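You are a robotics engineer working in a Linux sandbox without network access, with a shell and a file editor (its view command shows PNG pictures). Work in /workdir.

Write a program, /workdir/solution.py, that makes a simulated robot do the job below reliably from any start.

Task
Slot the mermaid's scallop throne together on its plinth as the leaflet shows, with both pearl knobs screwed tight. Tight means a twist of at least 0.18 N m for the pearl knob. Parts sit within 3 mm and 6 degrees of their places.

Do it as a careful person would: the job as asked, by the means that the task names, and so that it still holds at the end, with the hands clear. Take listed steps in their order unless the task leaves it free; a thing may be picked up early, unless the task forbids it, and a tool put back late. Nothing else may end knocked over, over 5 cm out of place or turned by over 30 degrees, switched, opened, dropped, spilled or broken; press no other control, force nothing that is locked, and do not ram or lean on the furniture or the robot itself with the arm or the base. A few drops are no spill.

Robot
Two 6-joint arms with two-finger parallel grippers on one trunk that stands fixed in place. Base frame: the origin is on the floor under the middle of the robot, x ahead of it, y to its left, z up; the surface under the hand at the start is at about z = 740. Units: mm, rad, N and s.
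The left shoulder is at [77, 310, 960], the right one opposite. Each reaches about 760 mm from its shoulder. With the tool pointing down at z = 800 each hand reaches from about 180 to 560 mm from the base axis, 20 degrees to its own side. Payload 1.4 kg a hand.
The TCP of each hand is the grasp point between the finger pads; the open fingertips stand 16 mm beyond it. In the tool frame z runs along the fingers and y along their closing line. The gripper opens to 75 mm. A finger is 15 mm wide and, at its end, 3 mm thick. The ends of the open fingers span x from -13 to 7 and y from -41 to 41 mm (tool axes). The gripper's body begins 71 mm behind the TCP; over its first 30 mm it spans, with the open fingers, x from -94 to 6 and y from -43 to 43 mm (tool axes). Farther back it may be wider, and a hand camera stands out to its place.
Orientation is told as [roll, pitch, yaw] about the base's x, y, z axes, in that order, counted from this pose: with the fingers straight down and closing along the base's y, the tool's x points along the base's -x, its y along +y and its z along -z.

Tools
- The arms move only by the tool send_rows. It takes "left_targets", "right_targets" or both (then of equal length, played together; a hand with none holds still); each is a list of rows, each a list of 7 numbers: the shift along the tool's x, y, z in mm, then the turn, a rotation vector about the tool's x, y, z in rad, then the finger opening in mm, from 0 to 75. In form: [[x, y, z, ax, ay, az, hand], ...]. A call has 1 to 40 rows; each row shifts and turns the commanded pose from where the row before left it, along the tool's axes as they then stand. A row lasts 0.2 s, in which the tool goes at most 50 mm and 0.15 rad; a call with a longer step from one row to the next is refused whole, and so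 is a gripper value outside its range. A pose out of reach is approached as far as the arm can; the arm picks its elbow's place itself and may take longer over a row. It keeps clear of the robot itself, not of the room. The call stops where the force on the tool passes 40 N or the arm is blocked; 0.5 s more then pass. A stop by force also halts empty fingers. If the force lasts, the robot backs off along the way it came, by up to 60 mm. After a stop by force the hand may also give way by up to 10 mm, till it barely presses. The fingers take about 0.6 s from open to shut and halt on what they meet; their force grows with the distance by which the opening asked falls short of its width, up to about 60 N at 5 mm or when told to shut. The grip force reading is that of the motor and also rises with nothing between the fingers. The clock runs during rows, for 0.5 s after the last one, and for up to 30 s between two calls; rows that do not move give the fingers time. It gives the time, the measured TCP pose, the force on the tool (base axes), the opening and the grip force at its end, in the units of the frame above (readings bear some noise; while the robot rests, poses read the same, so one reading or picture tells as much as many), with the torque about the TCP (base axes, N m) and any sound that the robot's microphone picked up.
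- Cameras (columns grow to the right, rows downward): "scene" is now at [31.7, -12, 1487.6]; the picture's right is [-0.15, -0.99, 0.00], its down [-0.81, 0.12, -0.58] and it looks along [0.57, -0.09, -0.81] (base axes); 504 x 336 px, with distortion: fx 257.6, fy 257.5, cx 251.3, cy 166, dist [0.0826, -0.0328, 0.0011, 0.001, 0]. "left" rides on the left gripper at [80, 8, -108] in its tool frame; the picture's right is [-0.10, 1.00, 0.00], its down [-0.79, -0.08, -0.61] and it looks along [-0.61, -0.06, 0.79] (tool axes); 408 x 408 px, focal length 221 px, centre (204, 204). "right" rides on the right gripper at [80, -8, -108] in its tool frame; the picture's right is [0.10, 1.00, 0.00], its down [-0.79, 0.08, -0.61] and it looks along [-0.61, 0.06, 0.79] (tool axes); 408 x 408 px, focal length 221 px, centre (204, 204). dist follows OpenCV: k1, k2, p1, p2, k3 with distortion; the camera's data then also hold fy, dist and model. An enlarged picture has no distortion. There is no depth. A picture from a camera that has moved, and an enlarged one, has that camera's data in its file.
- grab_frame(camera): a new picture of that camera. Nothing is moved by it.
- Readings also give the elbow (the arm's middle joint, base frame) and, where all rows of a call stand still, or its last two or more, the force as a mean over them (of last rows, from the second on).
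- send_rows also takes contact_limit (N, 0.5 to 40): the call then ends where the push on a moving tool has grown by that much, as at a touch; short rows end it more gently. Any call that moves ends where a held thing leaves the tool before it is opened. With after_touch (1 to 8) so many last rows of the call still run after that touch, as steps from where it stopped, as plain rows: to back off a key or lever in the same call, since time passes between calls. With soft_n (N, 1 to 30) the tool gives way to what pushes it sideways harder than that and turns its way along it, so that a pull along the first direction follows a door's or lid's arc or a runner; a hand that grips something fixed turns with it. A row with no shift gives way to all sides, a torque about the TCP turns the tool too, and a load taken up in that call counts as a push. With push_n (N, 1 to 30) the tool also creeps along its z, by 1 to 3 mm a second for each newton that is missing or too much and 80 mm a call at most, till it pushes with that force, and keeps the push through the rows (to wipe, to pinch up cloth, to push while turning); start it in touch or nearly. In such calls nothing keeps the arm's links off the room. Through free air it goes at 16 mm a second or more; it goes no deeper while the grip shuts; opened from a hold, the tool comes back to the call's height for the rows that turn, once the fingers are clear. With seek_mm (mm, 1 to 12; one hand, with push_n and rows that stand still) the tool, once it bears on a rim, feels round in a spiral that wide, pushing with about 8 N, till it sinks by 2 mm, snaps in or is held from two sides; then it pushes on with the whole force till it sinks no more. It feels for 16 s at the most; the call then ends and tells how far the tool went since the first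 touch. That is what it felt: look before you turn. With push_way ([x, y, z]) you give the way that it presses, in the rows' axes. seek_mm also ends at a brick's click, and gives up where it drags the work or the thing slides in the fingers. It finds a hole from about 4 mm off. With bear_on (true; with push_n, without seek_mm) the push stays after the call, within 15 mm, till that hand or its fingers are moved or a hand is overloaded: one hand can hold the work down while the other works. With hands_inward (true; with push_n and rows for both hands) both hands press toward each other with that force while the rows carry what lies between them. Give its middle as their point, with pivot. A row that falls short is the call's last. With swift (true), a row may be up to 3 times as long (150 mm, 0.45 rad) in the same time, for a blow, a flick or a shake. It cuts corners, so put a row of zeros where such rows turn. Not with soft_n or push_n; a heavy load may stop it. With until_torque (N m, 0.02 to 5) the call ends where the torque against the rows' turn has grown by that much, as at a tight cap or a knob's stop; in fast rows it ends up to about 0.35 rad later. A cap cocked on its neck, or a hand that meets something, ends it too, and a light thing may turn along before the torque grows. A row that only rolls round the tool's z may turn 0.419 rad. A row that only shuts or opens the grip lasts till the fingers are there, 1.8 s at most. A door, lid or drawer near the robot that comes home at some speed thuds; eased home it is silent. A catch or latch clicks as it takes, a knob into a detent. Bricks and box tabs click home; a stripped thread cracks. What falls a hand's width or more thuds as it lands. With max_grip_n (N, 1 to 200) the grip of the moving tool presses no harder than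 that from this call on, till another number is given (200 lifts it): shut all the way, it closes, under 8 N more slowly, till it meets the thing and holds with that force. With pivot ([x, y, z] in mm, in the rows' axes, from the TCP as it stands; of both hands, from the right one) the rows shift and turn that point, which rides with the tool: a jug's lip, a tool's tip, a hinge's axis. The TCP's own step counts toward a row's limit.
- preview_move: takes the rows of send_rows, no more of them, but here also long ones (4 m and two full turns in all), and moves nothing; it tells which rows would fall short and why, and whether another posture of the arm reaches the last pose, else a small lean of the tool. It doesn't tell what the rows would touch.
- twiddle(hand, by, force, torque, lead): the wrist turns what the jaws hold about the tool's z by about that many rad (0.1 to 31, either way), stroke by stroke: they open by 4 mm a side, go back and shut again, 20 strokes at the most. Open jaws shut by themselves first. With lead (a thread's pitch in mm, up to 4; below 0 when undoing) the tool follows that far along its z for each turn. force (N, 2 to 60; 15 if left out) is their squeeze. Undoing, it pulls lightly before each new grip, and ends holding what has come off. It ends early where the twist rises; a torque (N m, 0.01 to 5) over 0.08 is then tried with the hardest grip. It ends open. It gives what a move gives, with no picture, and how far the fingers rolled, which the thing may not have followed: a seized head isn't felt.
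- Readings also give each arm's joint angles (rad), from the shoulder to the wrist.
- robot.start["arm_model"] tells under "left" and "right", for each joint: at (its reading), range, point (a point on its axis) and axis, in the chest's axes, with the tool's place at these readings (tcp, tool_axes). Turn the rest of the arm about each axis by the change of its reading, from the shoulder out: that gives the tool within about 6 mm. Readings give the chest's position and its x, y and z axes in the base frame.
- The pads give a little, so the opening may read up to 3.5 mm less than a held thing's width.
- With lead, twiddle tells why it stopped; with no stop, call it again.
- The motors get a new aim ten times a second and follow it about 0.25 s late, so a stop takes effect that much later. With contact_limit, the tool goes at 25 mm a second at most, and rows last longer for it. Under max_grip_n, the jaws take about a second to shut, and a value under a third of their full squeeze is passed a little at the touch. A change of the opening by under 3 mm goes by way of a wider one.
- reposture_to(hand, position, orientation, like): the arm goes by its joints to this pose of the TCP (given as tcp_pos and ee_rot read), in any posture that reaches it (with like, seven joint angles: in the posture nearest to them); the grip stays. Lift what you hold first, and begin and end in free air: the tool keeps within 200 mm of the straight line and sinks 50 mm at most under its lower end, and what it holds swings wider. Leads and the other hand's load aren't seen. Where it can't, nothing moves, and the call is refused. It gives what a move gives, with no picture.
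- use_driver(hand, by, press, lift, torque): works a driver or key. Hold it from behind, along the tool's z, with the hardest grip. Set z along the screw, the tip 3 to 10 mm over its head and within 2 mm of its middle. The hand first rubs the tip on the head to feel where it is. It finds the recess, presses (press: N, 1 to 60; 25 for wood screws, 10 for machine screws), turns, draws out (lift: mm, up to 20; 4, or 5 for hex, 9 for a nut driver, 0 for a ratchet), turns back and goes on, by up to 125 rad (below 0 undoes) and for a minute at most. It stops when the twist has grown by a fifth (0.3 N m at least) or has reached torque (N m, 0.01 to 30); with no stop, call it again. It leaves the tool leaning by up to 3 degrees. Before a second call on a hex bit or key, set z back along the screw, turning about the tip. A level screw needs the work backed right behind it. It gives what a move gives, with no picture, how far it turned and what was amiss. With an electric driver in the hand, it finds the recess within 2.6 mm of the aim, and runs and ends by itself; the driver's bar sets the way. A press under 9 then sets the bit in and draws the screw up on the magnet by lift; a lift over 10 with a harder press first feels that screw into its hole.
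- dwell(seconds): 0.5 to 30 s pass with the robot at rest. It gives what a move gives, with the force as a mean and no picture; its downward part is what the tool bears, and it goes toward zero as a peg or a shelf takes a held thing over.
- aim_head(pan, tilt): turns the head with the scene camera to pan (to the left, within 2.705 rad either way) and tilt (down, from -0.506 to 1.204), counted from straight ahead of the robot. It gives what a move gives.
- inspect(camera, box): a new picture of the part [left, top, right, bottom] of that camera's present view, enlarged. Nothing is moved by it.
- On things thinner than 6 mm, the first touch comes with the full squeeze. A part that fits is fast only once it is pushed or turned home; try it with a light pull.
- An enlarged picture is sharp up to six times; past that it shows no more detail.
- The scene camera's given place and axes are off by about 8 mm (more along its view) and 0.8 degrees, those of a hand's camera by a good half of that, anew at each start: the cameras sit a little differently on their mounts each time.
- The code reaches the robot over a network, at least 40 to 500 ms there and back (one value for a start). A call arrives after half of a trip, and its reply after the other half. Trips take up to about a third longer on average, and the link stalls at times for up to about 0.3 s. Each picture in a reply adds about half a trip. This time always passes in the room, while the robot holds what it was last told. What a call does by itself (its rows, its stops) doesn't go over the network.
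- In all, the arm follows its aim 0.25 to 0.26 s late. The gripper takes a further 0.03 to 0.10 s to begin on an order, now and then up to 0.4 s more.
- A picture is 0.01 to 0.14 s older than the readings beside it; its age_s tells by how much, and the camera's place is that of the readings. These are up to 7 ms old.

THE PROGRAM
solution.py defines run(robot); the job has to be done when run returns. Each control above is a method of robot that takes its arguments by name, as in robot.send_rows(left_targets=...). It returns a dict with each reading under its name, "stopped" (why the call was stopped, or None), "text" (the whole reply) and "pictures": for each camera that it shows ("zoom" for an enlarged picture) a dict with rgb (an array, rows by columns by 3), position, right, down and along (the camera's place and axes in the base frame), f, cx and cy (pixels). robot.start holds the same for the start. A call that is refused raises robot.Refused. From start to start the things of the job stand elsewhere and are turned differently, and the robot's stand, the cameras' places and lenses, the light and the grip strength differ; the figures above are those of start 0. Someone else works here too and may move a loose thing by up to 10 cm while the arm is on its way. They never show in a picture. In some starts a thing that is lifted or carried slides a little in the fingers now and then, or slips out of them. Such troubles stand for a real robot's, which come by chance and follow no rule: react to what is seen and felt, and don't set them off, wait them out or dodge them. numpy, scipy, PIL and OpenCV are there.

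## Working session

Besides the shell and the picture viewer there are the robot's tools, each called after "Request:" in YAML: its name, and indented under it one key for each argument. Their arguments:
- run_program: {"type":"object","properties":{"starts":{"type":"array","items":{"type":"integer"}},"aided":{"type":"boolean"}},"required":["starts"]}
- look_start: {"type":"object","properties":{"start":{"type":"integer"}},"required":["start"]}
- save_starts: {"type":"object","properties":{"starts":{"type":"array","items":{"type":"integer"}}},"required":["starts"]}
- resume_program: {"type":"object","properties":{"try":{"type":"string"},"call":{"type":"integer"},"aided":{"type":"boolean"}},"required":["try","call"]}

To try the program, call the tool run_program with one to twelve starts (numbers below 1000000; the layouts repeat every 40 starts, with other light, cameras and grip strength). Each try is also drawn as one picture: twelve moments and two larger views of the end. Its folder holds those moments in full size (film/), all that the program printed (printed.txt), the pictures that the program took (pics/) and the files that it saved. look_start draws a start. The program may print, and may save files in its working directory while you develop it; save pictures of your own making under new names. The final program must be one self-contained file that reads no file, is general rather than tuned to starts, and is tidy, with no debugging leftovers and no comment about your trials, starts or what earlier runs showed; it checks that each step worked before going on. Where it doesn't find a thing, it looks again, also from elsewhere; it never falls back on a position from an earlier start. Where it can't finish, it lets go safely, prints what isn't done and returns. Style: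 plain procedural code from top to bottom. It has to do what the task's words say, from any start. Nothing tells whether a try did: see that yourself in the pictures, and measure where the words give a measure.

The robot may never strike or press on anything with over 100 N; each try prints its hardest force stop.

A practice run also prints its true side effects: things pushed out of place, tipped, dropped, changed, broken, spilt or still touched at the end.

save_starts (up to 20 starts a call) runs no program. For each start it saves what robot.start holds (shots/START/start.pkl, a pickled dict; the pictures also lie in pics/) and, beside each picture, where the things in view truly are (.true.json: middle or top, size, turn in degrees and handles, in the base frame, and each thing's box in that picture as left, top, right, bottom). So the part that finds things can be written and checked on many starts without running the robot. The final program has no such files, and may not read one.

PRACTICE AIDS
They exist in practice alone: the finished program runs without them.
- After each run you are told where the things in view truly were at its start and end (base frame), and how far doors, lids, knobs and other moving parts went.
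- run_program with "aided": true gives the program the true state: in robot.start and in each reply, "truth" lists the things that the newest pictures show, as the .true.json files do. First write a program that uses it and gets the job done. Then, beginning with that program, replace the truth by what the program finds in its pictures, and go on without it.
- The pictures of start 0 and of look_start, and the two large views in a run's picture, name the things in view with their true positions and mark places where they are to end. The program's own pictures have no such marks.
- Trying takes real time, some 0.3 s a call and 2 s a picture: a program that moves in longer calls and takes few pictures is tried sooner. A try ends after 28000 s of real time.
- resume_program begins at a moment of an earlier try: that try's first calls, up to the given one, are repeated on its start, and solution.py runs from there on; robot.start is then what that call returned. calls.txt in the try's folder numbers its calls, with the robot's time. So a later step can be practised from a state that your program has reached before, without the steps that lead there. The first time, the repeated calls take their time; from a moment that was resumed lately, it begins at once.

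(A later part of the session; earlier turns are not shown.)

```bash
cd /workdir; cat src/a_geometry.py src/b_shapes.py
```

```text
"""Builds the scallop throne: panels, rails, seat, knobs, ribs and cushion, in the leaflet's order."""
from functools import lru_cache
from itertools import product

import cv2
import numpy as np
from numpy.lib.stride_tricks import sliding_window_view
from scipy.spatial import ConvexHull
from scipy.spatial.transform import Rotation


# ---------------------------------------------------------------- poses (4 x 4, mm)

def frame(x=0., y=0., z=0., roll=0., pitch=0., yaw=0.):
    """The pose at a place, turned by degrees about x, then y, then z."""
    a, b, c = np.radians((roll, pitch, yaw))
    sa, ca, sb, cb, sc, cc = np.sin(a), np.cos(a), np.sin(b), np.cos(b), np.sin(c), np.cos(c)
    return np.array([[cc * cb, cc * sb * sa - sc * ca, cc * sb * ca + sc * sa, x],
                     [sc * cb, sc * sb * sa + cc * ca, sc * sb * ca - cc * sa, y],
                     [-sb, cb * sa, cb * ca, z],
                     [0, 0, 0, 1]])


def inv(pose):
    back = np.eye(4)
    back[:3, :3] = pose[:3, :3].T
    back[:3, 3] = -pose[:3, 3] @ pose[:3, :3]
    return back


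def from_step(step):
    """The pose for a shift and a rotation vector."""
    pose = frame(*step[:3])
    pose[:3, :3] = Rotation.from_rotvec(step[3:]).as_matrix()
    return pose


def to_step(pose):
    return np.r_[pose[:3, 3], Rotation.from_matrix(pose[:3, :3]).as_rotvec()]


def carry(pose, points):
    return np.asarray(points, float) @ pose[:3, :3].T + pose[:3, 3]


def heading(pose):
    return np.degrees(np.arctan2(pose[1, 0], pose[0, 0]))


def gap(a, b):
    """The distance (mm) and the angle (degrees) between two poses."""
    step = to_step(inv(a) @ b)
    return np.linalg.norm(step[:3]), np.degrees(np.linalg.norm(step[3:]))


def wrap(degrees):
    return (degrees + 180) % 360 - 180


# ---------------------------------------------------------------- shapes of the things
# A shape holds convex solids, which block sight and motion, and points along its edges. An edge point is a row of
# place, direction, the normals of its two faces and its kind.

CREASE, RIM, OUTLINE = 0, 1, 2


def edge(a, b, first, second, kind=CREASE, step=4., least=1):
    a, b = np.array(a, float), np.array(b, float)
    length = np.linalg.norm(b - a)
    count = max(least, round(length / step))
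    along = (np.arange(count) + 1.5) / (count + 2)
    return np.c_[a + along[:, None] * (b - a), np.tile(np.r_[(b - a) / length, first, second, kind], (count, 1))]


def ring(x, y, radius, sides=16):
    return [(x + radius * np.cos(a), y + radius * np.sin(a)) for a in np.arange(sides) * 2 * np.pi / sides]


def oblong(x, y, length, width):
    return [(x + i * length / 2, y + j * width / 2) for i, j in ((-1, -1), (1, -1), (1, 1), (-1, 1))]


def layers(outline, *heights):
    return np.array([(x, y, z) for z in heights for x, y in outline], float)


def rim(outline, z, least=4):
    """The edges round a hole, which is darker than the face that it is in."""
    points = layers(outline, z)
    return np.vstack([edge(a, b, (0, 0, 1), (0, 0, 1), RIM, 4., least) for a, b in zip(points, np.roll(points, -1, 0))])


def prism(outline, low, high, step=4., least=1):
    """The edges of an anticlockwise outline raised from low to high."""
    points = layers(outline, 0)
    sides = np.roll(points, -1, 0) - points
    normals = np.cross(sides, (0, 0, 1)) / np.linalg.norm(sides, axis=1)[:, None]
    rows = []
    for point, side, normal, before in zip(points, sides, normals, np.roll(normals, 1, 0)):
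        for z, face in ((low, -1), (high, 1)):
            rows.append(edge(point + (0, 0, z), point + side + (0, 0, z), (0, 0, face), normal, CREASE, step))
        rows.append(edge(point + (0, 0, low), point + (0, 0, high), before, normal,
                         CREASE if before @ normal < .8 else OUTLINE, step, least))
    return np.vstack(rows)


def rounded(points, step=3.):
    """The edges of a smooth convex solid, which show only where they are its outline."""
    hull = ConvexHull(points)
    normals = hull.equations[:, :3]
    return np.vstack([edge(*hull.points[np.intersect1d(hull.simplices[i], hull.simplices[j])], normals[i], normals[j],
                           OUTLINE, step)
                      for i, near in enumerate(hull.neighbors) for j in near
                      if i < j and normals[i] @ normals[j] < .9999])


def bounds(solid):
    """The planes of a convex solid's faces and of the box round it."""
    box = np.vstack([np.c_[np.eye(3), -solid.max(0)], np.c_[-np.eye(3), solid.min(0)]])
    return np.unique(np.vstack([ConvexHull(solid).equations, box]).round(5), axis=0)


def shape(edges, solids):
    return dict(edges=np.vstack(edges), solids=solids, planes=[bounds(solid) for solid in solids])


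def moved_edges(pose, edges):
    turned = (edges[:, 3:12].reshape(-1, 3) @ pose[:3, :3].T).reshape(-1, 9)
    return np.c_[carry(pose, edges[:, :3]), turned, edges[:, 12]]


def moved_planes(pose, planes):
    return planes @ inv(pose)


def plate(outline, pieces, step=6.):
    """A 6 mm plate that stands in its x-z plane."""
    upright = frame(roll=90)
    return shape([moved_edges(upright, prism(outline, -3, 3, step, 5))],
                 [carry(upright, layers(piece, -3, 3)) for piece in pieces])


def notched_plate(length, height, notch, top):
    """A plate with two notches, 15 mm deep, in its top or bottom; its origin is the middle of its foot."""
    stops = (length / 2, notch + 3.4, notch - 3.4, 3.4 - notch, -3.4 - notch, -length / 2)
    levels = (0, 0, 15, 15, 0, 0, 15, 15, 0, 0)
    outline = [(-length / 2, 0), (length / 2, 0)] + [(x, height - z) for x, z in zip(np.repeat(stops, 2)[1:-1], levels)]
    pieces = [oblong(0, height / 2 - 7.5, length, height - 15)]
    pieces += [oblong((a + b) / 2, height / 2, a - b, height) for a, b in zip(stops[::2], stops[1::2])]
    if top:
        return plate(outline, pieces)
    return plate([(-x, height - z) for x, z in outline], [[(-x, height - z) for x, z in piece] for piece in pieces])


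def rib_plate(x, z, half, cap, lean):
    """A rib that leans to +x, given by its head; its origin is the middle of its shoulder."""
    head = carry(frame(x, z, yaw=-lean), [(half * np.cos(a), cap * np.sin(a), 0) for a in np.linspace(0, np.pi, 9)])
    blade = [(9.35, 0), *head[:, :2], (-9.35, 0)]
    return plate([(-6, 0), (-6, -TENON), (6, -TENON), (6, 0)] + blade, [blade, oblong(0, -TENON / 2 + 1, 12, TENON + 2)], 3.)


def board(length, width, height, holes):
    outline = oblong(0, 0, length, width)
    return [prism(outline, 0, height, 6.)] + [rim(hole, height, 16 // len(hole)) for hole in holes], [layers(outline, 0, height)]


TABLE = 740.
TENON = 16.
POSTS = ((-68, -35), (68, -35))
POST_TOP = 97.
HEADS = dict(purple=(32.9, 39.9, 10.4, 12.7, 42), orange=(35.7, 64.1, 14.7, 13.2, 28),
             yellow=(23.9, 84.6, 18.8, 13.5, 15), pink=(0, 93.2, 20.6, 13.9, 0))
ROWS = (-63, -21, 21, 63)
KNOB_PROFILE = ((9.3, 0), (13.2, 4), (13.2, 17), (11.3, 21), (5.5, 24))


def make_shapes():
    shapes = {colour: rib_plate(*head) for colour, head in HEADS.items()}
    shapes['panel'] = notched_plate(90, 70, 28, True)
    shapes['rail'] = notched_plate(116, 30, 45, False)
    edges, solids = board(190, 150, 20, [oblong(x, 0, 6.8, 90.8) for x in (-45, 45)])
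    shapes['plinth'] = shape(edges + [prism(ring(*post, 2.9), 20, POST_TOP - 1) for post in POSTS],
                             solids + [layers(ring(*post, 2.9, 8), 20, POST_TOP) for post in POSTS])
    edges, solids = board(170, 110, 7, [ring(*post, 3.7) for post in POSTS])
    comb = oblong(0, 40, 156, 22)
    shapes['seat'] = shape(edges + [prism(comb, 7, 23, 6.)] + [rim(oblong(21 * k, 40, 12.8, 6.8), 23) for k in range(-3, 4)],
                           solids + [layers(comb, 6, 23)])
    shapes['rib rack'] = shape(*board(200, 160, 22, [oblong(x, y, 12.8, 7.1) for x in (-75, 25) for y in ROWS]))
    shapes['plate rack'] = shape(*board(140, 160, 16, [oblong(0, y, 122, 7.2) for y in ROWS]))
    barrel = np.vstack([layers(ring(0, 0, radius, 20), z) for radius, z in KNOB_PROFILE])
    shapes['knob'] = shape([rounded(barrel)], [barrel[::2]])
    outline = [np.sign(point) * np.abs(point) ** .5 * (42, 27) for point in ring(0, 0, 1, 32)]
    shapes['cushion'] = shape([prism(outline, 0, 16)], [layers(outline[::2], 0, 17)])
    return shapes


SHAPES = make_shapes()
```

```bash
cd /workdir; cat src/c_vision.py
```

```text
# ---------------------------------------------------------------- matching shapes to pictures
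# A view is a picture with its camera's pose and lens. Blockers are the planes of solids that may hide an edge.

def make_view(rgb, pose, focal, cx, cy):
    image = cv2.GaussianBlur(rgb.astype(np.float32), (0, 0), .7)
    gain = 130 / max(40., float(np.percentile(image, 75)))
    return dict(image=image * gain, gain=gain, pose=pose, focal=focal, centre=np.array([cx, cy]) - .5)


def project(view, points):
    local = carry(inv(view['pose']), points)
    return local[:, :2] / np.maximum(local[:, 2:], 1.) * view['focal'] + view['centre'], local


def hidden(points, eye, blockers):
    """Tells for each point whether a solid lies between it and the eye."""
    blockers = [planes for planes in blockers if (planes @ np.r_[eye, 1]).max() > 0]
    if not blockers or not len(points):
        return np.zeros(len(points), bool)
    planes, starts = np.vstack(blockers), np.cumsum([0] + [len(planes) for planes in blockers[:-1]])
    height = points @ planes[:, :3].T + planes[:, 3] + .4
    rise = (eye - points) @ planes[:, :3].T
    cross = -height / np.where(abs(rise) < 1e-9, 1e-9, rise)
    enter = np.maximum.reduceat(np.where(rise < 0, cross, 0), starts, 1)
    leave = np.minimum.reduceat(np.where(rise >= 0, cross, 1), starts, 1)
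    return (enter.clip(0) < leave.clip(None, 1)).any(1)


def seen_edges(view, form, pose, blockers):
    """The edge points of a shape at a pose that the view can show."""
    eye = carry(inv(pose), view['pose'][:3, 3])
    edges = form['edges']
    sight = eye - edges[:, :3]
    first, second = (sight * edges[:, 6:9]).sum(1) > 0, (sight * edges[:, 9:12]).sum(1) > 0
    edges = edges[np.where(edges[:, 12] == OUTLINE, first ^ second, first | second)]
    edges = edges[~hidden(edges[:, :3], eye, form['planes'])]
    return edges[~hidden(carry(pose, edges[:, :3]), view['pose'][:3, 3], blockers)]


def edge_pixels(view, edges, pose):
    """Each edge point's pixel, its normal in the picture, its place before the camera, and whether it's in the frame."""
    pixels, local = project(view, carry(pose, edges[:, :3]))
    along = project(view, carry(pose, edges[:, :3] + .01 * edges[:, 3:6]))[0] - pixels
    normals = along[:, ::-1] * (1, -1) / (np.linalg.norm(along, axis=1)[:, None] + 1e-12)
    inside = (pixels > 3).all(1) & (pixels < np.array(view['image'].shape[1::-1]) - 4).all(1) & (local[:, 2] > 20)
    return pixels, normals, local, inside


def edge_offsets(view, pixels, normals, kinds, reach):
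    """How far along each normal the picture has a step of colour; infinite where it has none."""
    steps = np.arange(-reach - 1.5, reach + 1.51, .5)
    profile = 0
    for aside in (-1.5, 0, 1.5):
        at = (pixels + aside * normals[:, ::-1] * (1, -1))[:, None] + steps[:, None] * normals[:, None]
        profile = profile + cv2.remap(view['image'], at.astype(np.float32), None, cv2.INTER_LINEAR,
                                      borderMode=cv2.BORDER_REPLICATE) / 3
    change = profile[:, 2:] - profile[:, :-2]
    strength = np.where((kinds == RIM)[:, None] & (change.sum(2) > 0), 0, np.linalg.norm(change, axis=2))
    before, middle, after, steps = strength[:, :-2], strength[:, 1:-1], strength[:, 2:], steps[2:-2]
    merit = np.where((middle >= before) & (middle >= after) & (middle > 3),
                     np.sqrt(middle) * np.exp(-(steps / reach) ** 2), 0)
    best = np.arange(len(pixels)), merit.argmax(1)
    before, middle, after = before[best], middle[best], after[best]
    offsets = steps[best[1]] + .25 * (before - after) / np.minimum(before - 2 * middle + after, -1e-6)
    return np.where(merit[best] > 0, offsets, np.inf)


def refine(views, edge_sets, pose, guess, spread, reaches=(4, 3, 2, 2, 1.5)):
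    """Draws a pose onto the edges in the views, within spread (mm and degrees, own axes) of the guess.

    Returns the pose, the share of its edge points that each view bears out, and its remaining spread.
    """
    stiffness = 1 / (np.array(spread, float) * np.r_[1, 1, 1, np.radians((1, 1, 1))] + 1e-6) ** 2
    for reach in reaches:
        slopes, misses, scales, shares = [np.zeros((0, 6))], [[]], [[]], []
        for view, edges in zip(views, edge_sets):
            pixels, normals, local, inside = edge_pixels(view, edges, pose)
            if inside.sum() < 3:
                shares.append(0.)
                continue
            edges, pixels, normals, local = edges[inside], pixels[inside], normals[inside], local[inside]
            grain = max(1., view['focal'] / 600) ** .5
            miss = edge_offsets(view, pixels, normals, edges[:, 12], reach * grain)
            shares.append(np.exp(-(miss / grain) ** 2).mean())
            slope = np.c_[normals, -(normals * local[:, :2]).sum(1) / local[:, 2]] * (view['focal'] / local[:, 2:])
            slope = slope @ view['pose'][:3, :3].T @ pose[:3, :3]
            found = np.isfinite(miss)
            slopes.append(np.c_[slope, np.cross(edges[:, :3], slope)][found])
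            misses.append(miss[found])
            scales.append(np.full(found.sum(), reach * grain / 4))
        slopes, misses, scales = np.vstack(slopes), np.concatenate(misses), np.concatenate(scales)
        drift, step = to_step(inv(guess) @ pose), np.zeros(6)
        for widen in (3, 2, 1, 1):
            weights = .25 / (scales ** 2 + ((misses - slopes @ step) / widen) ** 2)
            normal = slopes.T @ (slopes * weights[:, None]) + np.diag(stiffness)
            step = np.linalg.solve(normal, slopes.T @ (weights * misses) - stiffness * drift)
        pose = pose @ from_step(step)
    return pose, np.array(shares), np.sqrt(np.diag(np.linalg.inv(normal))) * np.r_[1, 1, 1, np.degrees((1, 1, 1))]


def direction_maps(view, blur):
    """For twelve directions, how clearly each pixel lies near an edge that faces that way."""
    if blur in view:
        return view[blur]
    image = cv2.GaussianBlur(view['image'], (0, 0), .7)
    gx, gy = cv2.Sobel(image, -1, 1, 0) / 8, cv2.Sobel(image, -1, 0, 1) / 8
    xx, xy, yy = (gx * gx).sum(2), (gx * gy).sum(2), (gy * gy).sum(2)
    size = np.sqrt(xx + yy)
    maps = np.array([((xx * np.cos(a) ** 2 + xy * np.sin(2 * a) + yy * np.sin(a) ** 2) / (size ** 2 + 1e-6)) ** 6
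                     * size / (size + 4) for a in np.arange(12) * np.pi / 12], np.float32)
    view[blur] = np.array([cv2.GaussianBlur(layer, (0, 0), blur) for layer in maps - maps.mean(0)])
    return view[blur]


def sweep(view, trials, reach, stride, count):
    """Slides each trial (edge points, pose) over the picture by up to reach pixels; returns the best poses."""
    half = int(np.ceil(reach / stride))
    margin = 2 * half * stride
    maps = np.pad(direction_maps(view, max(1., .7 * stride)), ((0, 0), (margin, margin), (margin, margin)))
    windows = sliding_window_view(maps, (margin + 1, margin + 1), (1, 2))[..., ::stride, ::stride]
    peaks = []
    for edges, pose in trials:
        edges = edges[::len(edges) // 300 + 1]
        pixels, normals, local, _ = edge_pixels(view, edges, pose)
        corners = np.round(pixels).astype(int) + half * stride
        near = (corners >= 0).all(1) & (corners < windows.shape[2:0:-1]).all(1)
        if near.sum() < 5:
            continue
        ways = np.round(np.arctan2(normals[near, 1], normals[near, 0]) * 12 / np.pi).astype(int) % 12
        votes = windows[ways, corners[near, 1], corners[near, 0]].sum(0) / len(edges)
        rows, columns = np.nonzero(votes == cv2.dilate(votes, np.ones((5, 5))))
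        for k in np.argsort(-votes[rows, columns])[:count]:
            shift = np.array([columns[k] - half, rows[k] - half, 0]) * stride * np.median(local[near, 2]) / view['focal']
            peaks.append((votes[rows[k], columns[k]], frame(*view['pose'][:3, :3] @ shift) @ pose))
    best = []
    for _, pose in sorted(peaks, key=lambda peak: -peak[0]):
        if len(best) < count and all(np.any(np.array(gap(pose, other)) > (3, 3)) for other in best):
            best.append(pose)
    return best


def locate(views, form, guess, spread, blockers, reach=0., turns=(0,), depths=(0,)):
    """The pose of a shape near a guess, as refine gives it; the first view is searched reach mm round."""
    edge_sets = [seen_edges(view, form, guess, blocking) for view, blocking in zip(views, blockers)]
    starts = [guess]
    if reach and len(edge_sets[0]):
        view = views[0]
        middle = carry(guess, edge_sets[0][:, :3].mean(0))
        sight = middle - view['pose'][:3, 3]
        distance = np.linalg.norm(sight)
        sight /= distance
        trials = [(edge_sets[0], frame(*middle) @ from_step(np.r_[sight * depth, sight * np.radians(turn)])
                   @ frame(*-middle) @ guess) for turn in turns for depth in depths]
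        pixels = reach * view['focal'] / distance
        starts += sweep(view, trials, pixels, int(pixels // 25) + 1, 4)
    fits = [refine(views, edge_sets, start, guess, spread) for start in starts]
    return max(fits, key=lambda fit: fit[1] @ [len(edges) for edges in edge_sets])



def support(view, edges, poses):
    """How well the view bears out the edge points at each of many poses that differ little."""
    _, normals, _, inside = edge_pixels(view, edges, poses[len(poses) // 2])
    ways = np.round(np.arctan2(normals[inside, 1], normals[inside, 0]) * 12 / np.pi).astype(int) % 12
    local = (inv(view['pose']) @ poses)[:, :3] @ np.c_[edges[inside, :3], np.ones(inside.sum())].T
    x, y = np.round(local[:, :2] / local[:, 2:] * view['focal'] + view['centre'][:, None]).astype(int).transpose(1, 0, 2)
    maps = direction_maps(view, 1.5)
    return maps[ways, y.clip(0, maps.shape[1] - 1), x.clip(0, maps.shape[2] - 1)].sum(1)
```

```bash
cd /workdir; cat src/d_arm.py src/e_world.py
```

```text
# ---------------------------------------------------------------- the arms' joints

SIDES = dict(left=-1, right=1)
LOWEST = np.array([-2.583, -1.536, .035, -1.536, .035, -2.059])
HIGHEST = np.array([3.019, 2.059, 3.054, 1.536, 3.107, 2.059])
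STIFFNESS = np.array([80, 80, 80, 10, 10, 10])
UPPER_ARM, FOREARM = 264., np.hypot(245, 60)
FLANGE = frame(166.3, 0, -44, pitch=90)
DOWN = frame(pitch=180)


def shoulder(hand):
    return np.array([60., -300 * SIDES[hand], 960])


def links(hand, joints):
    """The poses of the six links and of the tool."""
    side, (a, b, c, d, e, f) = SIDES[hand], np.degrees(joints)
    poses = [frame(*shoulder(hand), yaw=side * a)]
    for step in (frame(20, pitch=b), frame(z=UPPER_ARM, pitch=c - 90), frame(245, 0, 60, pitch=d),
                 frame(74, yaw=side * (90 - e)), frame(roll=side * f), FLANGE):
        poses.append(poses[-1] @ step)
    return poses


def solve(hand, poses):
    """The joint angles for one or many poses of the tool, and how many mm the arm could still stretch."""
    side, wrist = SIDES[hand], poses @ inv(FLANGE)
    x, y, z = np.moveaxis(wrist[..., :3, 3] - shoulder(hand), -1, 0)
    pan = np.arctan2(y, x)
    ahead = np.cos(pan)[..., None] * wrist[..., 0, :3] + np.sin(pan)[..., None] * wrist[..., 1, :3]
    aside = np.cos(pan)[..., None] * wrist[..., 1, :3] - np.sin(pan)[..., None] * wrist[..., 0, :3]
    pitch = np.arctan2(-wrist[..., 2, 0], ahead[..., 0])
    up = np.sin(pitch)[..., None] * ahead + np.cos(pitch)[..., None] * wrist[..., 2, :3]
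    out, rise = np.hypot(x, y) - 20 - 74 * np.cos(pitch), z + 74 * np.sin(pitch)
    span = np.hypot(out, rise)
    bend = np.arccos(np.clip((span ** 2 - UPPER_ARM ** 2 - FOREARM ** 2) / (2 * UPPER_ARM * FOREARM), -1, 1))
    lift = np.arctan2(out, rise) - np.arctan2(FOREARM * np.sin(bend), UPPER_ARM + FOREARM * np.cos(bend))
    elbow = bend + np.arctan2(60, 245)
    joints = np.stack([side * pan, lift, elbow, pitch - lift - elbow + np.pi / 2,
                       np.pi / 2 - side * np.arcsin(aside[..., 0].clip(-1, 1)),
                       side * np.arctan2(up[..., 1], up[..., 2])], -1)
    return joints, UPPER_ARM + FOREARM - span


def leeway(hand, poses):
    """How far the poses are from the end of the arm's reach, in mm; a degree at a joint's limit counts 2 mm."""
    joints, slack = solve(hand, poses)
    return np.minimum(slack, 2 * np.degrees(np.minimum(joints - LOWEST, HIGHEST - joints).min(-1)))


def jacobian(hand, joints):
    poses, side = links(hand, joints), SIDES[hand]
    axes = [pose[:3, k] * sign for pose, k, sign in zip(poses, (2, 1, 1, 1, 2, 0), (side, 1, 1, 1, -side, side))]
    return np.array([np.r_[np.cross(axis, poses[-1][:3, 3] - pose[:3, 3]), axis] for axis, pose in zip(axes, poses)]).T


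def pointing(place, yaw=0., pitch=0.):
    """The tool's pose with the fingers down, raised forward by pitch and then turned by yaw."""
    return frame(*place, pitch=-pitch, yaw=yaw) @ DOWN


def nudged(pose, step):
    """A pose shifted, and turned about its own origin, in the base's axes."""
    return frame(*(pose[:3, 3] + step[:3])) @ from_step(np.r_[0, 0, 0, step[3:]]) @ frame(*-pose[:3, 3]) @ pose


def between(a, b):
    """The step that nudges pose a into pose b."""
    return np.r_[b[:3, 3] - a[:3, 3], to_step(b @ inv(a))[3:]]


# ---------------------------------------------------------------- what is known of the room
# Each thing has a kind of shape and a pose on its holder: another thing, a hand, or None for the room.

THINGS = {}
ARMS = {}
ROBOT = {}


class Trouble(Exception):
    """A step did not work."""


def read_pose(hand):
    reply = ROBOT['reply']
    return frame(*reply[hand + '_tcp_pos'], *np.degrees(reply[hand + '_ee_rot'])) @ DOWN


def width(hand):
    return ROBOT['reply'][hand + '_gripper_width']


def error_likeness(a, b):
    """How the errors of the tool's pose in two postures go together."""
    (joints_a, jacobian_a), (joints_b, jacobian_b) = a, b
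    near = np.exp(-((joints_a - joints_b) ** 2).sum() / 2)
    return (jacobian_a @ jacobian_b.T * (.03 ** 2 + .012 ** 2 * near)
            + np.diag([15, 15, 8, .01, .01, .02]) ** 2 + np.diag([5, 5, 3, .004, .004, .007]) ** 2 * near)


def arm_error(hand, pose):
    """The step from a pose as read to the true pose, learned from the hand camera's sightings."""
    sightings = ARMS[hand]['sightings']
    if not sightings:
        return np.zeros(6)
    joints = solve(hand, pose)[0]
    here = joints, jacobian(hand, joints)
    learned = np.hstack([error_likeness(here, posture) for posture, _ in sightings]) @ ARMS[hand]['weights']
    return learned + ARMS[hand]['rest'] * np.exp(-((joints - sightings[-1][0][0]) ** 2).sum() / .5)


def learn_error(hand, true_pose):
    arm, read = ARMS[hand], read_pose(hand)
    joints = solve(hand, read)[0]
    arm['sightings'] = [old for old in arm['sightings'] if abs(old[0][0] - joints).max() > .08][-24:]
    arm['sightings'].append(((joints, jacobian(hand, joints)), between(read, true_pose)))
    postures, errors = zip(*arm['sightings'])
    noise = np.array([1.5, 1.5, 1, .005, .005, .006]) ** 2
    likeness = np.block([[error_likeness(a, b) for b in postures] for a in postures])
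    arm['weights'] = np.linalg.solve(likeness + np.diag(np.tile(noise, len(errors))), np.concatenate(errors))
    arm['rest'] = noise * arm['weights'][-6:]


def tool_pose(hand):
    read = read_pose(hand)
    return nudged(read, arm_error(hand, read))


def as_read(hand, pose):
    """What the readings will say with the tool truly at this pose."""
    read = pose
    for _ in range(3):
        read = nudged(pose, -arm_error(hand, read))
    return read


def place(name):
    if name is None or name in SIDES:
        return tool_pose(name) if name else np.eye(4)
    return place(THINGS[name]['on']) @ THINGS[name]['pose']


def put(name, pose, on):
    THINGS[name].update(on=on, pose=inv(place(on)) @ pose)


def family(name):
    """A thing and all that rests on it."""
    return [name] + [member for other, thing in THINGS.items() if thing['on'] == name for member in family(other)]


def form_of(name):
    return SHAPES[THINGS[name]['kind']]


def joined(parts):
    """One shape from pairs of shape and pose."""
    return dict(edges=np.vstack([moved_edges(pose, form['edges']) for form, pose in parts]),
                planes=[moved_planes(pose, planes) for form, pose in parts for planes in form['planes']],
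                solids=[carry(pose, solid) for form, pose in parts for solid in form['solids']])


def whole(name):
    return joined([(form_of(member), inv(place(name)) @ place(member)) for member in family(name)])


def block(x0, x1, y0, y1, z0, z1):
    return layers(oblong((x0 + x1) / 2, (y0 + y1) / 2, x1 - x0, y1 - y0), z0, z1)


def wire(solids, step=8.):
    """A shape from solids alone, with points along their sides."""
    return shape([rounded(solid, step) for solid in solids], solids)


FINGER = wire([np.vstack([block(-7, 7, -.5, 3.5, 16, 16), block(-31, 7, -.5, 8.5, -12, -12)]),
               np.vstack([block(-31, 7, 0, 8.5, -12, -12), block(-72, 7, 1, 24, -49, -49), block(-95, 7, 2, 25, -66, -66)])])
PALM = wire([block(-95, 7, -47, 47, -105, -65), block(-85, -3, -40, 40, -250, -105), block(-10, 75, -14, 14, -135, -112),
             block(66, 102, -24, 24, -134, -96)], 12.)
FOREARM_SHAPE = wire([block(-40, 330, -45, 45, -40, 105)], 30.)
DECK = wire([block(-100, 175, -400, 400, 790, 855)], 20.)
UPPER_ARM_SHAPE = wire([block(-45, 45, -45, 45, 0, 310)], 30.)


@lru_cache
def gripper(opening):
    mirror = np.diag([1., -1, 1, 1])
    return joined([(PALM, np.eye(4)), (FINGER, frame(y=opening / 2)), (FINGER, mirror @ frame(y=opening / 2))])


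@lru_cache
def claw(opening):
    """The gripper as it may bump into things, with the gap between its fingers filled."""
    return joined([(PALM, np.eye(4)),
                   (wire([np.vstack([carry(frame(y=opening / 2), solid) * (1, side, 1) for side in (-1, 1)])
                          for solid in FINGER['solids']]), np.eye(4))])


def arm_parts(hand):
    poses = links(hand, solve(hand, read_pose(hand))[0])
    return [(gripper(round(width(hand))), tool_pose(hand)), (UPPER_ARM_SHAPE, poses[1]), (FOREARM_SHAPE, poses[2])]


def blockers(skip=()):
    """The planes of all known solids but those of the things to skip."""
    parts = [(form_of(name), place(name)) for name in THINGS if name not in skip]
    parts += arm_parts('left') + arm_parts('right') + [(DECK, np.eye(4))]
    return [moved_planes(pose, planes) for form, pose in parts for planes in form['planes']]


def obstacle(form, pose):
    points = carry(pose, np.vstack([form['edges'][::2, :3], *form['solids']]))
    return points, [moved_planes(pose, planes) for planes in form['planes']], points.min(0), points.max(0)


def obstacles(skip=()):
    return [obstacle(DECK, np.eye(4))] + [obstacle(form_of(name), place(name)) for name in THINGS if name not in skip]


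def outside(points, solids):
    return min((planes[:, :3] @ points.T + planes[:, 3:]).max(0).min() for planes in solids)


def clearance(form, pose, room, most=40.):
    """How far a shape at a pose is from the obstacles, up to most mm."""
    points, planes, low, high = obstacle(form, pose)
    for other_points, other_planes, other_low, other_high in room:
        if (other_low < high + most).all() and (other_high > low - most).all():
            most = min(most, outside(points, other_planes), outside(other_points, planes))
    return most


def over_table(form, pose):
    return carry(pose, np.vstack(form['solids']))[:, 2].min() - TABLE


def reach(hand, poses):
    """The arm's leeway at many true poses that lie near each other."""
    poses = np.array(poses)
    error = arm_error(hand, poses.reshape(-1, 4, 4)[poses.size // 32])
    read = from_step(np.r_[0, 0, 0, -error[3:]]) @ poses
    read[..., :3, 3] = poses[..., :3, 3] - error[:3]
    return leeway(hand, read)
```

```bash
cd /workdir; cat src/f_survey.py src/g_motion.py src/h_sight.py
```

```text
# ---------------------------------------------------------------- finding the things with the head camera

BOARDS = ('plinth', 'seat', 'plate rack', 'rib rack')
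MAP_FAR, MAP_LEFT, MAP_SCALE, MAP_SIZE = 780., 520., 1.5, (820, 440)
ON_TABLE = (30, 30, .001, .001, .001, 10)
NEAR_TABLE = (30, 30, 8, .8, .8, 10)
FREE = (30, 30, 30, 5, 5, 8)
SURE = .6  # the share of a board's edges that a picture must bear out


def camera_pose(picture):
    pose = frame(*picture['position'])
    pose[:3, :3] = Rotation.from_matrix(np.c_[picture['right'], picture['down'], picture['along']]).as_matrix()
    return pose


def enlarged(camera, pose, lens, points, least):
    """A view by a camera at this pose of the part of its picture that holds the points."""
    size = np.array(lens['rgb'].shape[1::-1])
    pixels = project(dict(pose=pose, focal=lens['f'], centre=np.array([lens['cx'], lens['cy']])), points)[0].clip(0, size)
    half = size / 2 * np.clip((np.ptp(pixels, axis=0) / size).max(), least, .95)
    middle = ((pixels.min(0) + pixels.max(0)) / 2).clip(half, size - half)
    box = [int(round(value)) for value in (*(middle - half), *(middle + half))]
    picture = ROBOT['controls'].inspect(camera=camera, box=box)['pictures']['zoom']
    return make_view(picture['rgb'], pose, picture['f'], picture['cx'], picture['cy'])


def head_view(points):
    return enlarged('scene', ROBOT['head'], ROBOT['lens'], points, 1 / 6)


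def surround(name, margin):
    """The corners of a box round a thing and all that rests on it."""
    points = np.vstack(whole(name)['solids'])
    return carry(place(name), block(*np.c_[points.min(0) - margin, points.max(0) + margin].ravel()))


def table_map():
    """A view of the table from straight above the head, pieced together from enlarged pictures."""
    eye = ROBOT['head'][:3, 3]
    pose, focal = frame(*eye, roll=180, yaw=-90), (eye[2] - TABLE) / MAP_SCALE
    centre = np.array([MAP_LEFT - eye[1], MAP_FAR - eye[0]]) / MAP_SCALE
    image = np.zeros((*MAP_SIZE[::-1], 3), np.float32)
    for y in (-440, 280, -80):
        view = head_view(layers(oblong(430, y, 540, 420), TABLE))
        into, out_of = ([[f, 0, c[0]], [0, f, c[1]], [0, 0, 1]] for f, c in ((focal, centre), (view['focal'], view['centre'])))
        warp = into @ pose[:3, :3].T @ view['pose'][:3, :3] @ np.linalg.inv(out_of)
        cv2.warpPerspective(view['image'] / view['gain'], warp, MAP_SIZE, image, cv2.INTER_LINEAR, cv2.BORDER_TRANSPARENT)
    return dict(image=image * (130 / float(np.percentile(image, 75))), pose=pose, focal=focal, centre=centre)


def map_point(chart, pixel, height):
    """The point at this height over the table that a pixel of the map shows."""
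    ray = chart['pose'][:3, :3] @ np.r_[(np.array(pixel) - chart['centre']) / chart['focal'], 1]
    return chart['pose'][:3, 3] + ray * (TABLE + height - chart['pose'][2, 3]) / ray[2]


def covered(chart, names, margin=0):
    """The map's pixels that these things and the grippers hide."""
    mask = np.zeros(chart['image'].shape[:2], np.uint8)
    for form, pose in [(form_of(name), place(name)) for name in names] + [arm_parts(hand)[0] for hand in ARMS]:
        for solid in form['solids']:
            pixels, local = project(chart, carry(pose, solid))
            if local[:, 2].min() > 20:
                cv2.fillConvexPoly(mask, cv2.convexHull(pixels.round().astype(np.int32)), 1)
    return cv2.dilate(mask, np.ones((2 * margin + 1,) * 2)) > 0


def on_boards():
    return [member for name in BOARDS if THINGS[name]['on'] is None for member in family(name)]


def flat(pose):
    return frame(*pose[:2, 3], TABLE, yaw=heading(pose))


def bare_table(chart):
    """The map's pixels that show bare table: the smooth stretch of one tint next to the boards."""
    image = cv2.GaussianBlur(chart['image'], (0, 0), 1) + 5
    boards = covered(chart, on_boards(), 2)
    beside = (cv2.dilate(boards.astype(np.uint8), np.ones((41, 41))) > 0) & ~boards
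    tint, light = image / image.mean(2, keepdims=True), np.log(image.mean(2))
    slope = np.hypot(cv2.Sobel(light, -1, 1, 0), cv2.Sobel(light, -1, 0, 1)) / 8
    plain = (abs(tint - np.median(tint[beside], 0)).max(2) < .06) & (slope < .025) & ~boards
    plain = cv2.morphologyEx((plain & (light > np.median(light[beside]) - .6)).astype(np.uint8), cv2.MORPH_OPEN, np.ones((5, 5)))
    count, labels = cv2.connectedComponents(plain, connectivity=4)
    return np.isin(labels, 1 + np.nonzero(np.bincount(labels[beside], minlength=count)[1:] > 300)[0])


def board_on_map(chart, name):
    """The best match of a board's outline and holes anywhere on the map."""
    base, form = form_of(name), whole(name)
    turns = (0,) if name == 'seat' else (0, 180)
    trials = []
    for y in (-420, -80, 260):
        for yaw in range(0, 360 // len(turns), 5):
            pose = frame(430, y, TABLE, yaw=yaw)
            edges = seen_edges(chart, base, pose, [])
            trials.append((edges[edges[:, 2] < 25], pose))
    fits = [locate([chart], form, flat(pose) @ frame(yaw=turn), NEAR_TABLE, [[]])
            for pose in sweep(chart, trials, 180, 3, 8) for turn in turns]
    fits = sorted(fits, key=lambda fit: -fit[1][0])[:4]
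    fits = [locate([chart], form, flat(pose), NEAR_TABLE, [[]], 18, (-4, -2, 0, 2, 4))
            for pose, _, _ in fits]
    return max(fits, key=lambda fit: fit[1][0])


def cushion_on_map(chart):
    """The largest patch of deep red, if it's about the cushion's size."""
    red, green, blue = np.moveaxis(cv2.GaussianBlur(chart['image'], (0, 0), 1) + 3, 2, 0)
    mask = (red > 2.1 * green) & (blue > .85 * green) & (blue < .75 * red) & ~covered(chart, family('rib rack')[1:])
    patches = cv2.findContours(cv2.morphologyEx(mask.astype(np.uint8), cv2.MORPH_OPEN, np.ones((5, 5))),
                               cv2.RETR_EXTERNAL, cv2.CHAIN_APPROX_NONE)[0]
    patch = max(patches, key=cv2.contourArea, default=None)
    if patch is None or not 2800 < cv2.contourArea(patch) * MAP_SCALE ** 2 < 7000:
        return None
    moments = cv2.moments(patch)
    middle = map_point(chart, (moments['m10'] / moments['m00'], moments['m01'] / moments['m00']), 9)
    yaw = -90 - np.degrees(np.arctan2(2 * moments['mu11'], moments['mu20'] - moments['mu02'])) / 2
    return frame(*middle[:2], TABLE, yaw=yaw)


def knobs_on_map(chart):
    """Pale domes of a knob's size that stand on the table and fall off to all sides, the clearest first."""
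    image = cv2.GaussianBlur(chart['image'], (0, 0), 1) + 5
    light, tint = np.log(image.mean(2)), image / image.mean(2, keepdims=True)
    bare, boards = bare_table(chart), covered(chart, on_boards())
    coloured = abs(tint - np.median(tint[bare], 0)).max(2) > .12
    glow = cv2.GaussianBlur(light, (0, 0), 5) - cv2.GaussianBlur(light, (0, 0), 9)
    found = []
    for row, column in zip(*np.nonzero((glow == cv2.dilate(glow, np.ones((15, 15)))) & (glow > .005) & ~boards)):
        rings = np.array([ring(row, column, radius) for radius in (4, 7, 10, 12, 14, 22)]).round().astype(int)
        rings = tuple(rings.clip(0, np.array(bare.shape) - 1).transpose(2, 0, 1))
        fall = light[rings][0] - light[rings][2:5].min(0)
        beside = light[rings][5][bare[rings][5]]
        if (len(beside) > 3 and (bare | boards)[rings][5].mean() > .45 and (coloured & ~boards)[rings][:4].mean() < .08
                and light[rings][0].mean() > np.median(beside) - .06):
            found.append((np.percentile(fall, 15), frame(*map_point(chart, (column, row), 16)[:2], TABLE)))
    return [pose for fall, pose in sorted(found, key=lambda knob: -knob[0]) if fall > .05]


def longest_side(outline, way):
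    """The pose on an outline's longest side that faces about this way, with its x pointing outward."""
    hull = ConvexHull(outline)
    lengths = np.linalg.norm(np.diff(hull.points[hull.simplices], axis=1)[:, 0], axis=1)
    x, y, offset = hull.equations[(lengths * (hull.equations[:, :2] @ way > .8)).argmax()]
    return frame(z=TABLE, yaw=np.degrees(np.arctan2(y, x))) @ frame(-offset)


def note_fixture(name, solid, pose, step):
    SHAPES[name], THINGS[name] = wire([solid], step), dict(kind=name, on=None, pose=pose)


def note_clutter(chart):
    """Notes the table's outline, the wall at its right, and whatever else stands on it to keep clear of."""
    known = covered(chart, THINGS, 8)
    free = cv2.morphologyEx((bare_table(chart) | known).astype(np.uint8), cv2.MORPH_CLOSE, np.ones((9, 9)))
    hull = cv2.convexHull(cv2.findNonZero(bare_table(chart).astype(np.uint8)))
    table = [map_point(chart, pixel, 0)[:2] for pixel in hull[:, 0]]
    ROBOT['table'] = ConvexHull(table).equations
    note_fixture('wall', block(12, 200, -100, 900, 0, 700), longest_side(table, (0, -1)), 100.)
    inside = cv2.erode(cv2.fillConvexPoly(np.zeros_like(free), hull, 1), np.ones((13, 13)))
    rest = cv2.morphologyEx(inside & (1 - free), cv2.MORPH_OPEN, np.ones((11, 11)))
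    for number, patch in enumerate(cv2.findContours(rest, cv2.RETR_EXTERNAL, cv2.CHAIN_APPROX_SIMPLE)[0]):
        outline = [map_point(chart, pixel, 0)[:2] for pixel in cv2.approxPolyDP(cv2.convexHull(patch), 3, True)[:, 0]]
        if len(outline) > 2 and np.ptp(outline, axis=0)[1] > 250:
            pose = longest_side(outline, (-1, 0))
            corners = carry(inv(pose), layers(outline, TABLE))
            foot = corners[corners[:, 0] > -25, 1]
            leaflet = [block(-200, front, foot.min(), foot.max(), z, z) for front, z in ((0, 0), (-125, 270))]
            note_fixture(f'leaflet {number}', np.vstack(leaflet), pose, 15.)
        elif len(outline) > 2:
            note_fixture(f'clutter {number}', layers(outline, 0, 35), frame(z=TABLE), 15.)


def level_head():
    """Corrects the head camera's height and tilt, so that the boards that it has found lie flat on the table."""
    rows, misses = [], []
    for pose in map(place, BOARDS):
        rows += [np.r_[1, pose[0, 3] - 430, pose[1, 3]] / 1.5, (0, 125, 0), (0, 0, 125)]
        misses += [(pose[2, 3] - TABLE) / 1.5, -125 * pose[0, 2], -125 * pose[1, 2]]
    rise, slope_x, slope_y = np.linalg.lstsq(np.array(rows), misses, rcond=None)[0]
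    correction = frame(430, 0, TABLE) @ from_step(np.r_[0, 0, -rise, -slope_y, slope_x, 0]) @ frame(-430, 0, -TABLE)
    ROBOT['head'] = correction @ ROBOT['head']
    for name in BOARDS:
        put(name, flat(correction @ place(name)), None)
    return correction


# ---------------------------------------------------------------- moving the arms
# An arm's aim is the pose, as read, that it was last told to take.

UP = np.array([0, 0, 1.])


def act(control, **arguments):
    ROBOT['reply'] = getattr(ROBOT['controls'], control)(**arguments)
    return ROBOT['reply']


def line(a, b, stride, least=1):
    """Poses from a to b, at most stride mm apart."""
    step = between(a, b)
    count = max(least, int(max(np.linalg.norm(step[:3]) / stride, np.linalg.norm(step[3:]) / .1)) + 1)
    return [nudged(a, step * (k + 1) / count) for k in range(count)]


def play(hand, aims, **options):
    """Leads an arm's aim through these poses, one a row; tells whether it ran to the end."""
    arm = ARMS[hand]
    rows = [[*to_step(inv(a) @ b).tolist(), float(arm['opening'])] for a, b in zip([arm['aim']] + aims, aims)]
    for first in range(0, len(rows), 40):
        reply = act('send_rows', **{hand + '_targets': rows[first:first + 40]}, **options)
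        if reply['stopped'] or 'out of reach' in reply['text']:
            arm['aim'] = read_pose(hand)
            return False
    arm['aim'] = aims[-1]
    return True


def grip(hand, opening, force=200):
    ARMS[hand]['opening'] = opening
    play(hand, [ARMS[hand]['aim']] * 2, max_grip_n=force)


def lag(hand):
    """The step from the tool to its aim, which in free air is the joints' sag and friction."""
    return between(read_pose(hand), ARMS[hand]['aim'])


def glide(hand, pose, stride=15.):
    """Moves the tool straight to a true pose, with the lag that it has."""
    return play(hand, line(ARMS[hand]['aim'], nudged(as_read(hand, pose), lag(hand)), stride))


def shift(hand, step, stride=15.):
    """Moves the aim by a step in the base's axes."""
    aim = ARMS[hand]['aim']
    return play(hand, line(aim, nudged(aim, np.r_[step, np.zeros(6 - len(step))]), stride))


def settle(hand, pose, within=1.5, tries=3):
    """Makes up for the joints' sag and friction till the tool rests at a true pose."""
    for _ in range(tries):
        miss = between(tool_pose(hand), pose)
        if np.linalg.norm(miss * (1, 1, .6, 50, 50, 50)) < within:
            break
        shift(hand, .8 * miss)


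def relax(hand):
    """Takes the load off the joints."""
    play(hand, line(ARMS[hand]['aim'], read_pose(hand), 15))


def pressing(hand, aim, force, point):
    """The aim that makes the soft joints press with this force (N) at a point, while the tool stays where it is."""
    joints = solve(hand, aim)[0]
    wrench = np.r_[force, np.cross(point - aim[:3, 3], force)] / 1000
    return links(hand, joints + jacobian(hand, joints).T @ wrench / STIFFNESS)[-1]


def swing(hand, start, end, arc):
    """Poses by the joints from start to end, the shoulder raised by arc rad on the way."""
    a, b = solve(hand, np.array([start, end]))[0]
    count = 3
    while True:
        times = np.linspace(0, 1, count + 1)
        eased = times - .8 * np.sin(2 * np.pi * times) / (2 * np.pi)
        joints = a + np.outer(eased, b - a) + np.outer(np.sin(np.pi * times), arc * np.array([0, -1, -.3, .7, 0, 0]))
        poses = [start] + [links(hand, angles)[-1] for angles in joints[1:-1].clip(LOWEST + .02, HIGHEST - .02)] + [end]
        longest = (np.max([gap(*pair) for pair in zip(poses, poses[1:])], 0) / (48, 8.3)).max()
        if longest < 1:
            return poses[1:]
        count = int(count * longest) + 1


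def outward(hand, point):
    ray = (point - shoulder(hand)) * (1, 1, 0)
    return ray / np.linalg.norm(ray)


def load(hand):
    """The shape of the gripper and what it holds."""
    return joined([(claw(round(max(width(hand), ARMS[hand]['opening']))), np.eye(4))]
                  + [(form_of(name), THINGS[name]['pose']) for name in family(hand)[1:]])


def travel(hand, pose):
    """Takes the tool to a true pose by the shortest way that is clear."""
    if np.any(np.array(gap(read_pose(hand), ARMS[hand]['aim'])) > (10, 3)):
        ARMS[hand]['aim'] = read_pose(hand)
    form, room, ends = load(hand), obstacles(family(hand)), (ARMS[hand]['aim'], as_read(hand, pose))

    def room_at(aim):
        true = nudged(aim, arm_error(hand, aim))
        return min(clearance(form, true, room), over_table(form, true))

    exits = []
    for end in ends:
        least, across = min(room_at(end) - 2, 12), np.cross(outward(hand, end[:3, 3]), UP)
        ways = [(0, [], end)]
        for rise in (40, 80, 120):
            for lean in (0, .15, .3):
                top = nudged(end, np.r_[rise * UP, lean * across])
                way = line(end, top, 20)
                if leeway(hand, np.array(way)).min() > 5 and min(map(room_at, way)) > least:
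                    ways.append((rise, way, top))
                    break
        exits.append(ways)
    best = None
    choices = sorted(product(*exits, (0, .15, .3, .5)), key=lambda choice: choice[0][0] + choice[1][0] + 400 * choice[2])
    for (_, way_out, start), (_, way_in, end), arc in choices:
        middle, spare = swing(hand, start, end, arc), 0.
        floors = [(aim, room_at(aim) - 2) for aim in (start, end)]
        for aim in middle[:-1]:
            spare = min(spare, room_at(aim) - min(30, *[floor + .25 * gap(aim, near)[0] for near, floor in floors]))
            if best and spare <= best[0]:
                break
        else:
            best = spare, way_out + middle + way_in[-2::-1] + [ends[1]] * bool(way_in)
            if spare == 0:
                break
    if best[0] < -22 or leeway(hand, ends[1]) < 0:
        raise Trouble(f'the {hand} arm has no clear way')
    if not play(hand, best[1]):
        raise Trouble(f'the {hand} arm was stopped on its way')


def park(hand):
    """Takes an arm out of the way and out of the head camera's sight."""
    pose = pointing((260, -390 * SIDES[hand], 1130), 0, 35)
    if gap(tool_pose(hand), pose)[0] > 60:
        travel(hand, pose)


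def other(hand):
    return 'left' if hand == 'right' else 'right'


# ---------------------------------------------------------------- looking with the hands' cameras

FINGER_OUTLINE = ((-43.3, 39.3, -29.5), (-29.4, 38.6, -12.8), (-17.3, 37.8, .7), (-5.2, 37.8, 14.5), (1.7, 37.7, 14.4),
                  (5.5, 38.4, 15.8), (6, 40.6, 14.1), (5.7, 43, 1.8), (5.9, 45.3, -11.7), (6.3, 47.3, -17.7),
                  (6.3, 53.2, -31.5), (6.5, 60, -48.4))


def camera_mount(hand, picture):
    """Where a hand's camera sits on the tool, from its picture of the open fingers."""
    side = SIDES[hand]
    nominal = frame(79.6, -7.9 * side, -107.9, -37.75, 0, 90 - 5.6 * side)
    outlines = np.array(FINGER_OUTLINE[::-1]), np.array(FINGER_OUTLINE) * (1, -1, 1)
    edges = [edge(a, b, (1, 0, 0), (1, 0, 0), RIM, np.linalg.norm(a - b) / 4) for points in outlines
             for a, b in zip(points, points[1:])]
    view = make_view(picture['rgb'], nominal, picture['f'], picture['cx'], picture['cy'])
    pose, shares, _ = locate([view], dict(edges=np.vstack(edges), planes=[]), np.eye(4), (8, 8, 8, .5, .5, .5), [[]],
                             12, (0,), (-12, -6, 0, 6, 12))
    return inv(pose) @ nominal, shares[0]


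def hand_view(hand, points, least=.3):
    return enlarged(hand, tool_pose(hand) @ ARMS[hand]['mount'], ARMS[hand]['lens'], points, least)


def spot(name, points):
    """Finds a board anew with the head camera, if enough of it shows; returns the view."""
    view, form, hiding = head_view(points), whole(name), blockers(family(name))
    if edge_pixels(view, seen_edges(view, form, place(name), hiding), place(name))[3].sum() > 60:
        pose, shares, _ = locate([view], form, place(name), ON_TABLE, [hiding], 14, (-3, 0, 3))
        if shares[0] < SURE:
            raise Trouble(f'the {name} is not where it was')
        put(name, flat(pose), None)
    return view


def sight(hand, names, points):
    """Finds boards with the hand's camera and learns from them where the hand truly is.

    Returns the view and whether it showed them.
    """
    view, anchor = hand_view(hand, points), place(names[0])
    form = joined([(whole(name), inv(anchor) @ place(name)) for name in names])
    hiding = [blockers([member for name in names for member in family(name)])]
    searches = [(14, (-3, 0, 3), (-6, 0, 6)), (50, (-8, -4, 0, 4, 8), (-25, -12, 0, 12, 25))]
    for search in searches[not ARMS[hand]['sightings']:]:
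        pose = locate([view], form, anchor, FREE, hiding, *search)[0]
        pose, shares, spread = locate([view], form, pose, FREE, hiding)
        if shares[0] > .5 and spread[3:].max() < .8:
            view['pose'] = anchor @ inv(pose) @ view['pose']
            learn_error(hand, view['pose'] @ inv(ARMS[hand]['mount']))
            return view, True
    return view, False


def study(hand, name, points):
    """The hand's and the head's view of a part of a board, which agree on where it is."""
    from_head = spot(name, points)
    from_hand, seen = sight(hand, [name], points)
    if not seen:
        raise Trouble(f'the {hand} camera does not find the {name}')
    return [from_hand, from_head]


def remeasure(name, views, spread, reach=5):
    """Measures how a thing lies on its holder; tells whether the views bear it out."""
    pose, shares, _ = locate(views, form_of(name), place(name), spread, [blockers([name])] * len(views), reach)
    if shares.max() > .4:
        put(name, pose, THINGS[name]['on'])
    return shares.max() > .4


# The ways in which a thing may slide between the pads, in the tool's axes; a ball shows only the first of them.
SLIDES = np.array([frame(x, 0, z, pitch=pitch) for x, z, pitch in product(range(-8, 9), range(-8, 9), range(-12, 13))])
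BALL_SLIDES = np.array([frame(x) for x in range(-8, 9)])


def in_hand(hand, name, views):
    """Measures how a thing lies in the fingers; returns the share of its edges that each view bears out."""
    tool, hiding = tool_pose(hand), blockers([name])
    slides, free = (BALL_SLIDES, np.array([1, 1, .02, .01, .01, .01])) if name in KNOBS else (SLIDES, np.ones(6))
    form = joined([(form_of(name), THINGS[name]['pose'])])
    edge_sets = [seen_edges(view, form, tool, hiding) for view in views]
    counts = [len(edges) for edges in edge_sets]
    votes = sum(support(view, edges, tool @ slides) for view, edges in zip(views, edge_sets))
    pose, shares, _ = refine(views, edge_sets, tool, tool, free * (.7, .5, .7, .5, .7, .5))
    slid = tool @ slides[votes.argmax()]
    moved, moved_shares, _ = refine(views, edge_sets, slid, slid, free * (1.5, .5, 1.5, .5, 1.5, .5))
    if (moved_shares - shares) @ counts > .03 * sum(counts):
        pose, shares = moved, moved_shares
    put(name, pose @ THINGS[name]['pose'], hand)
    return shares
```

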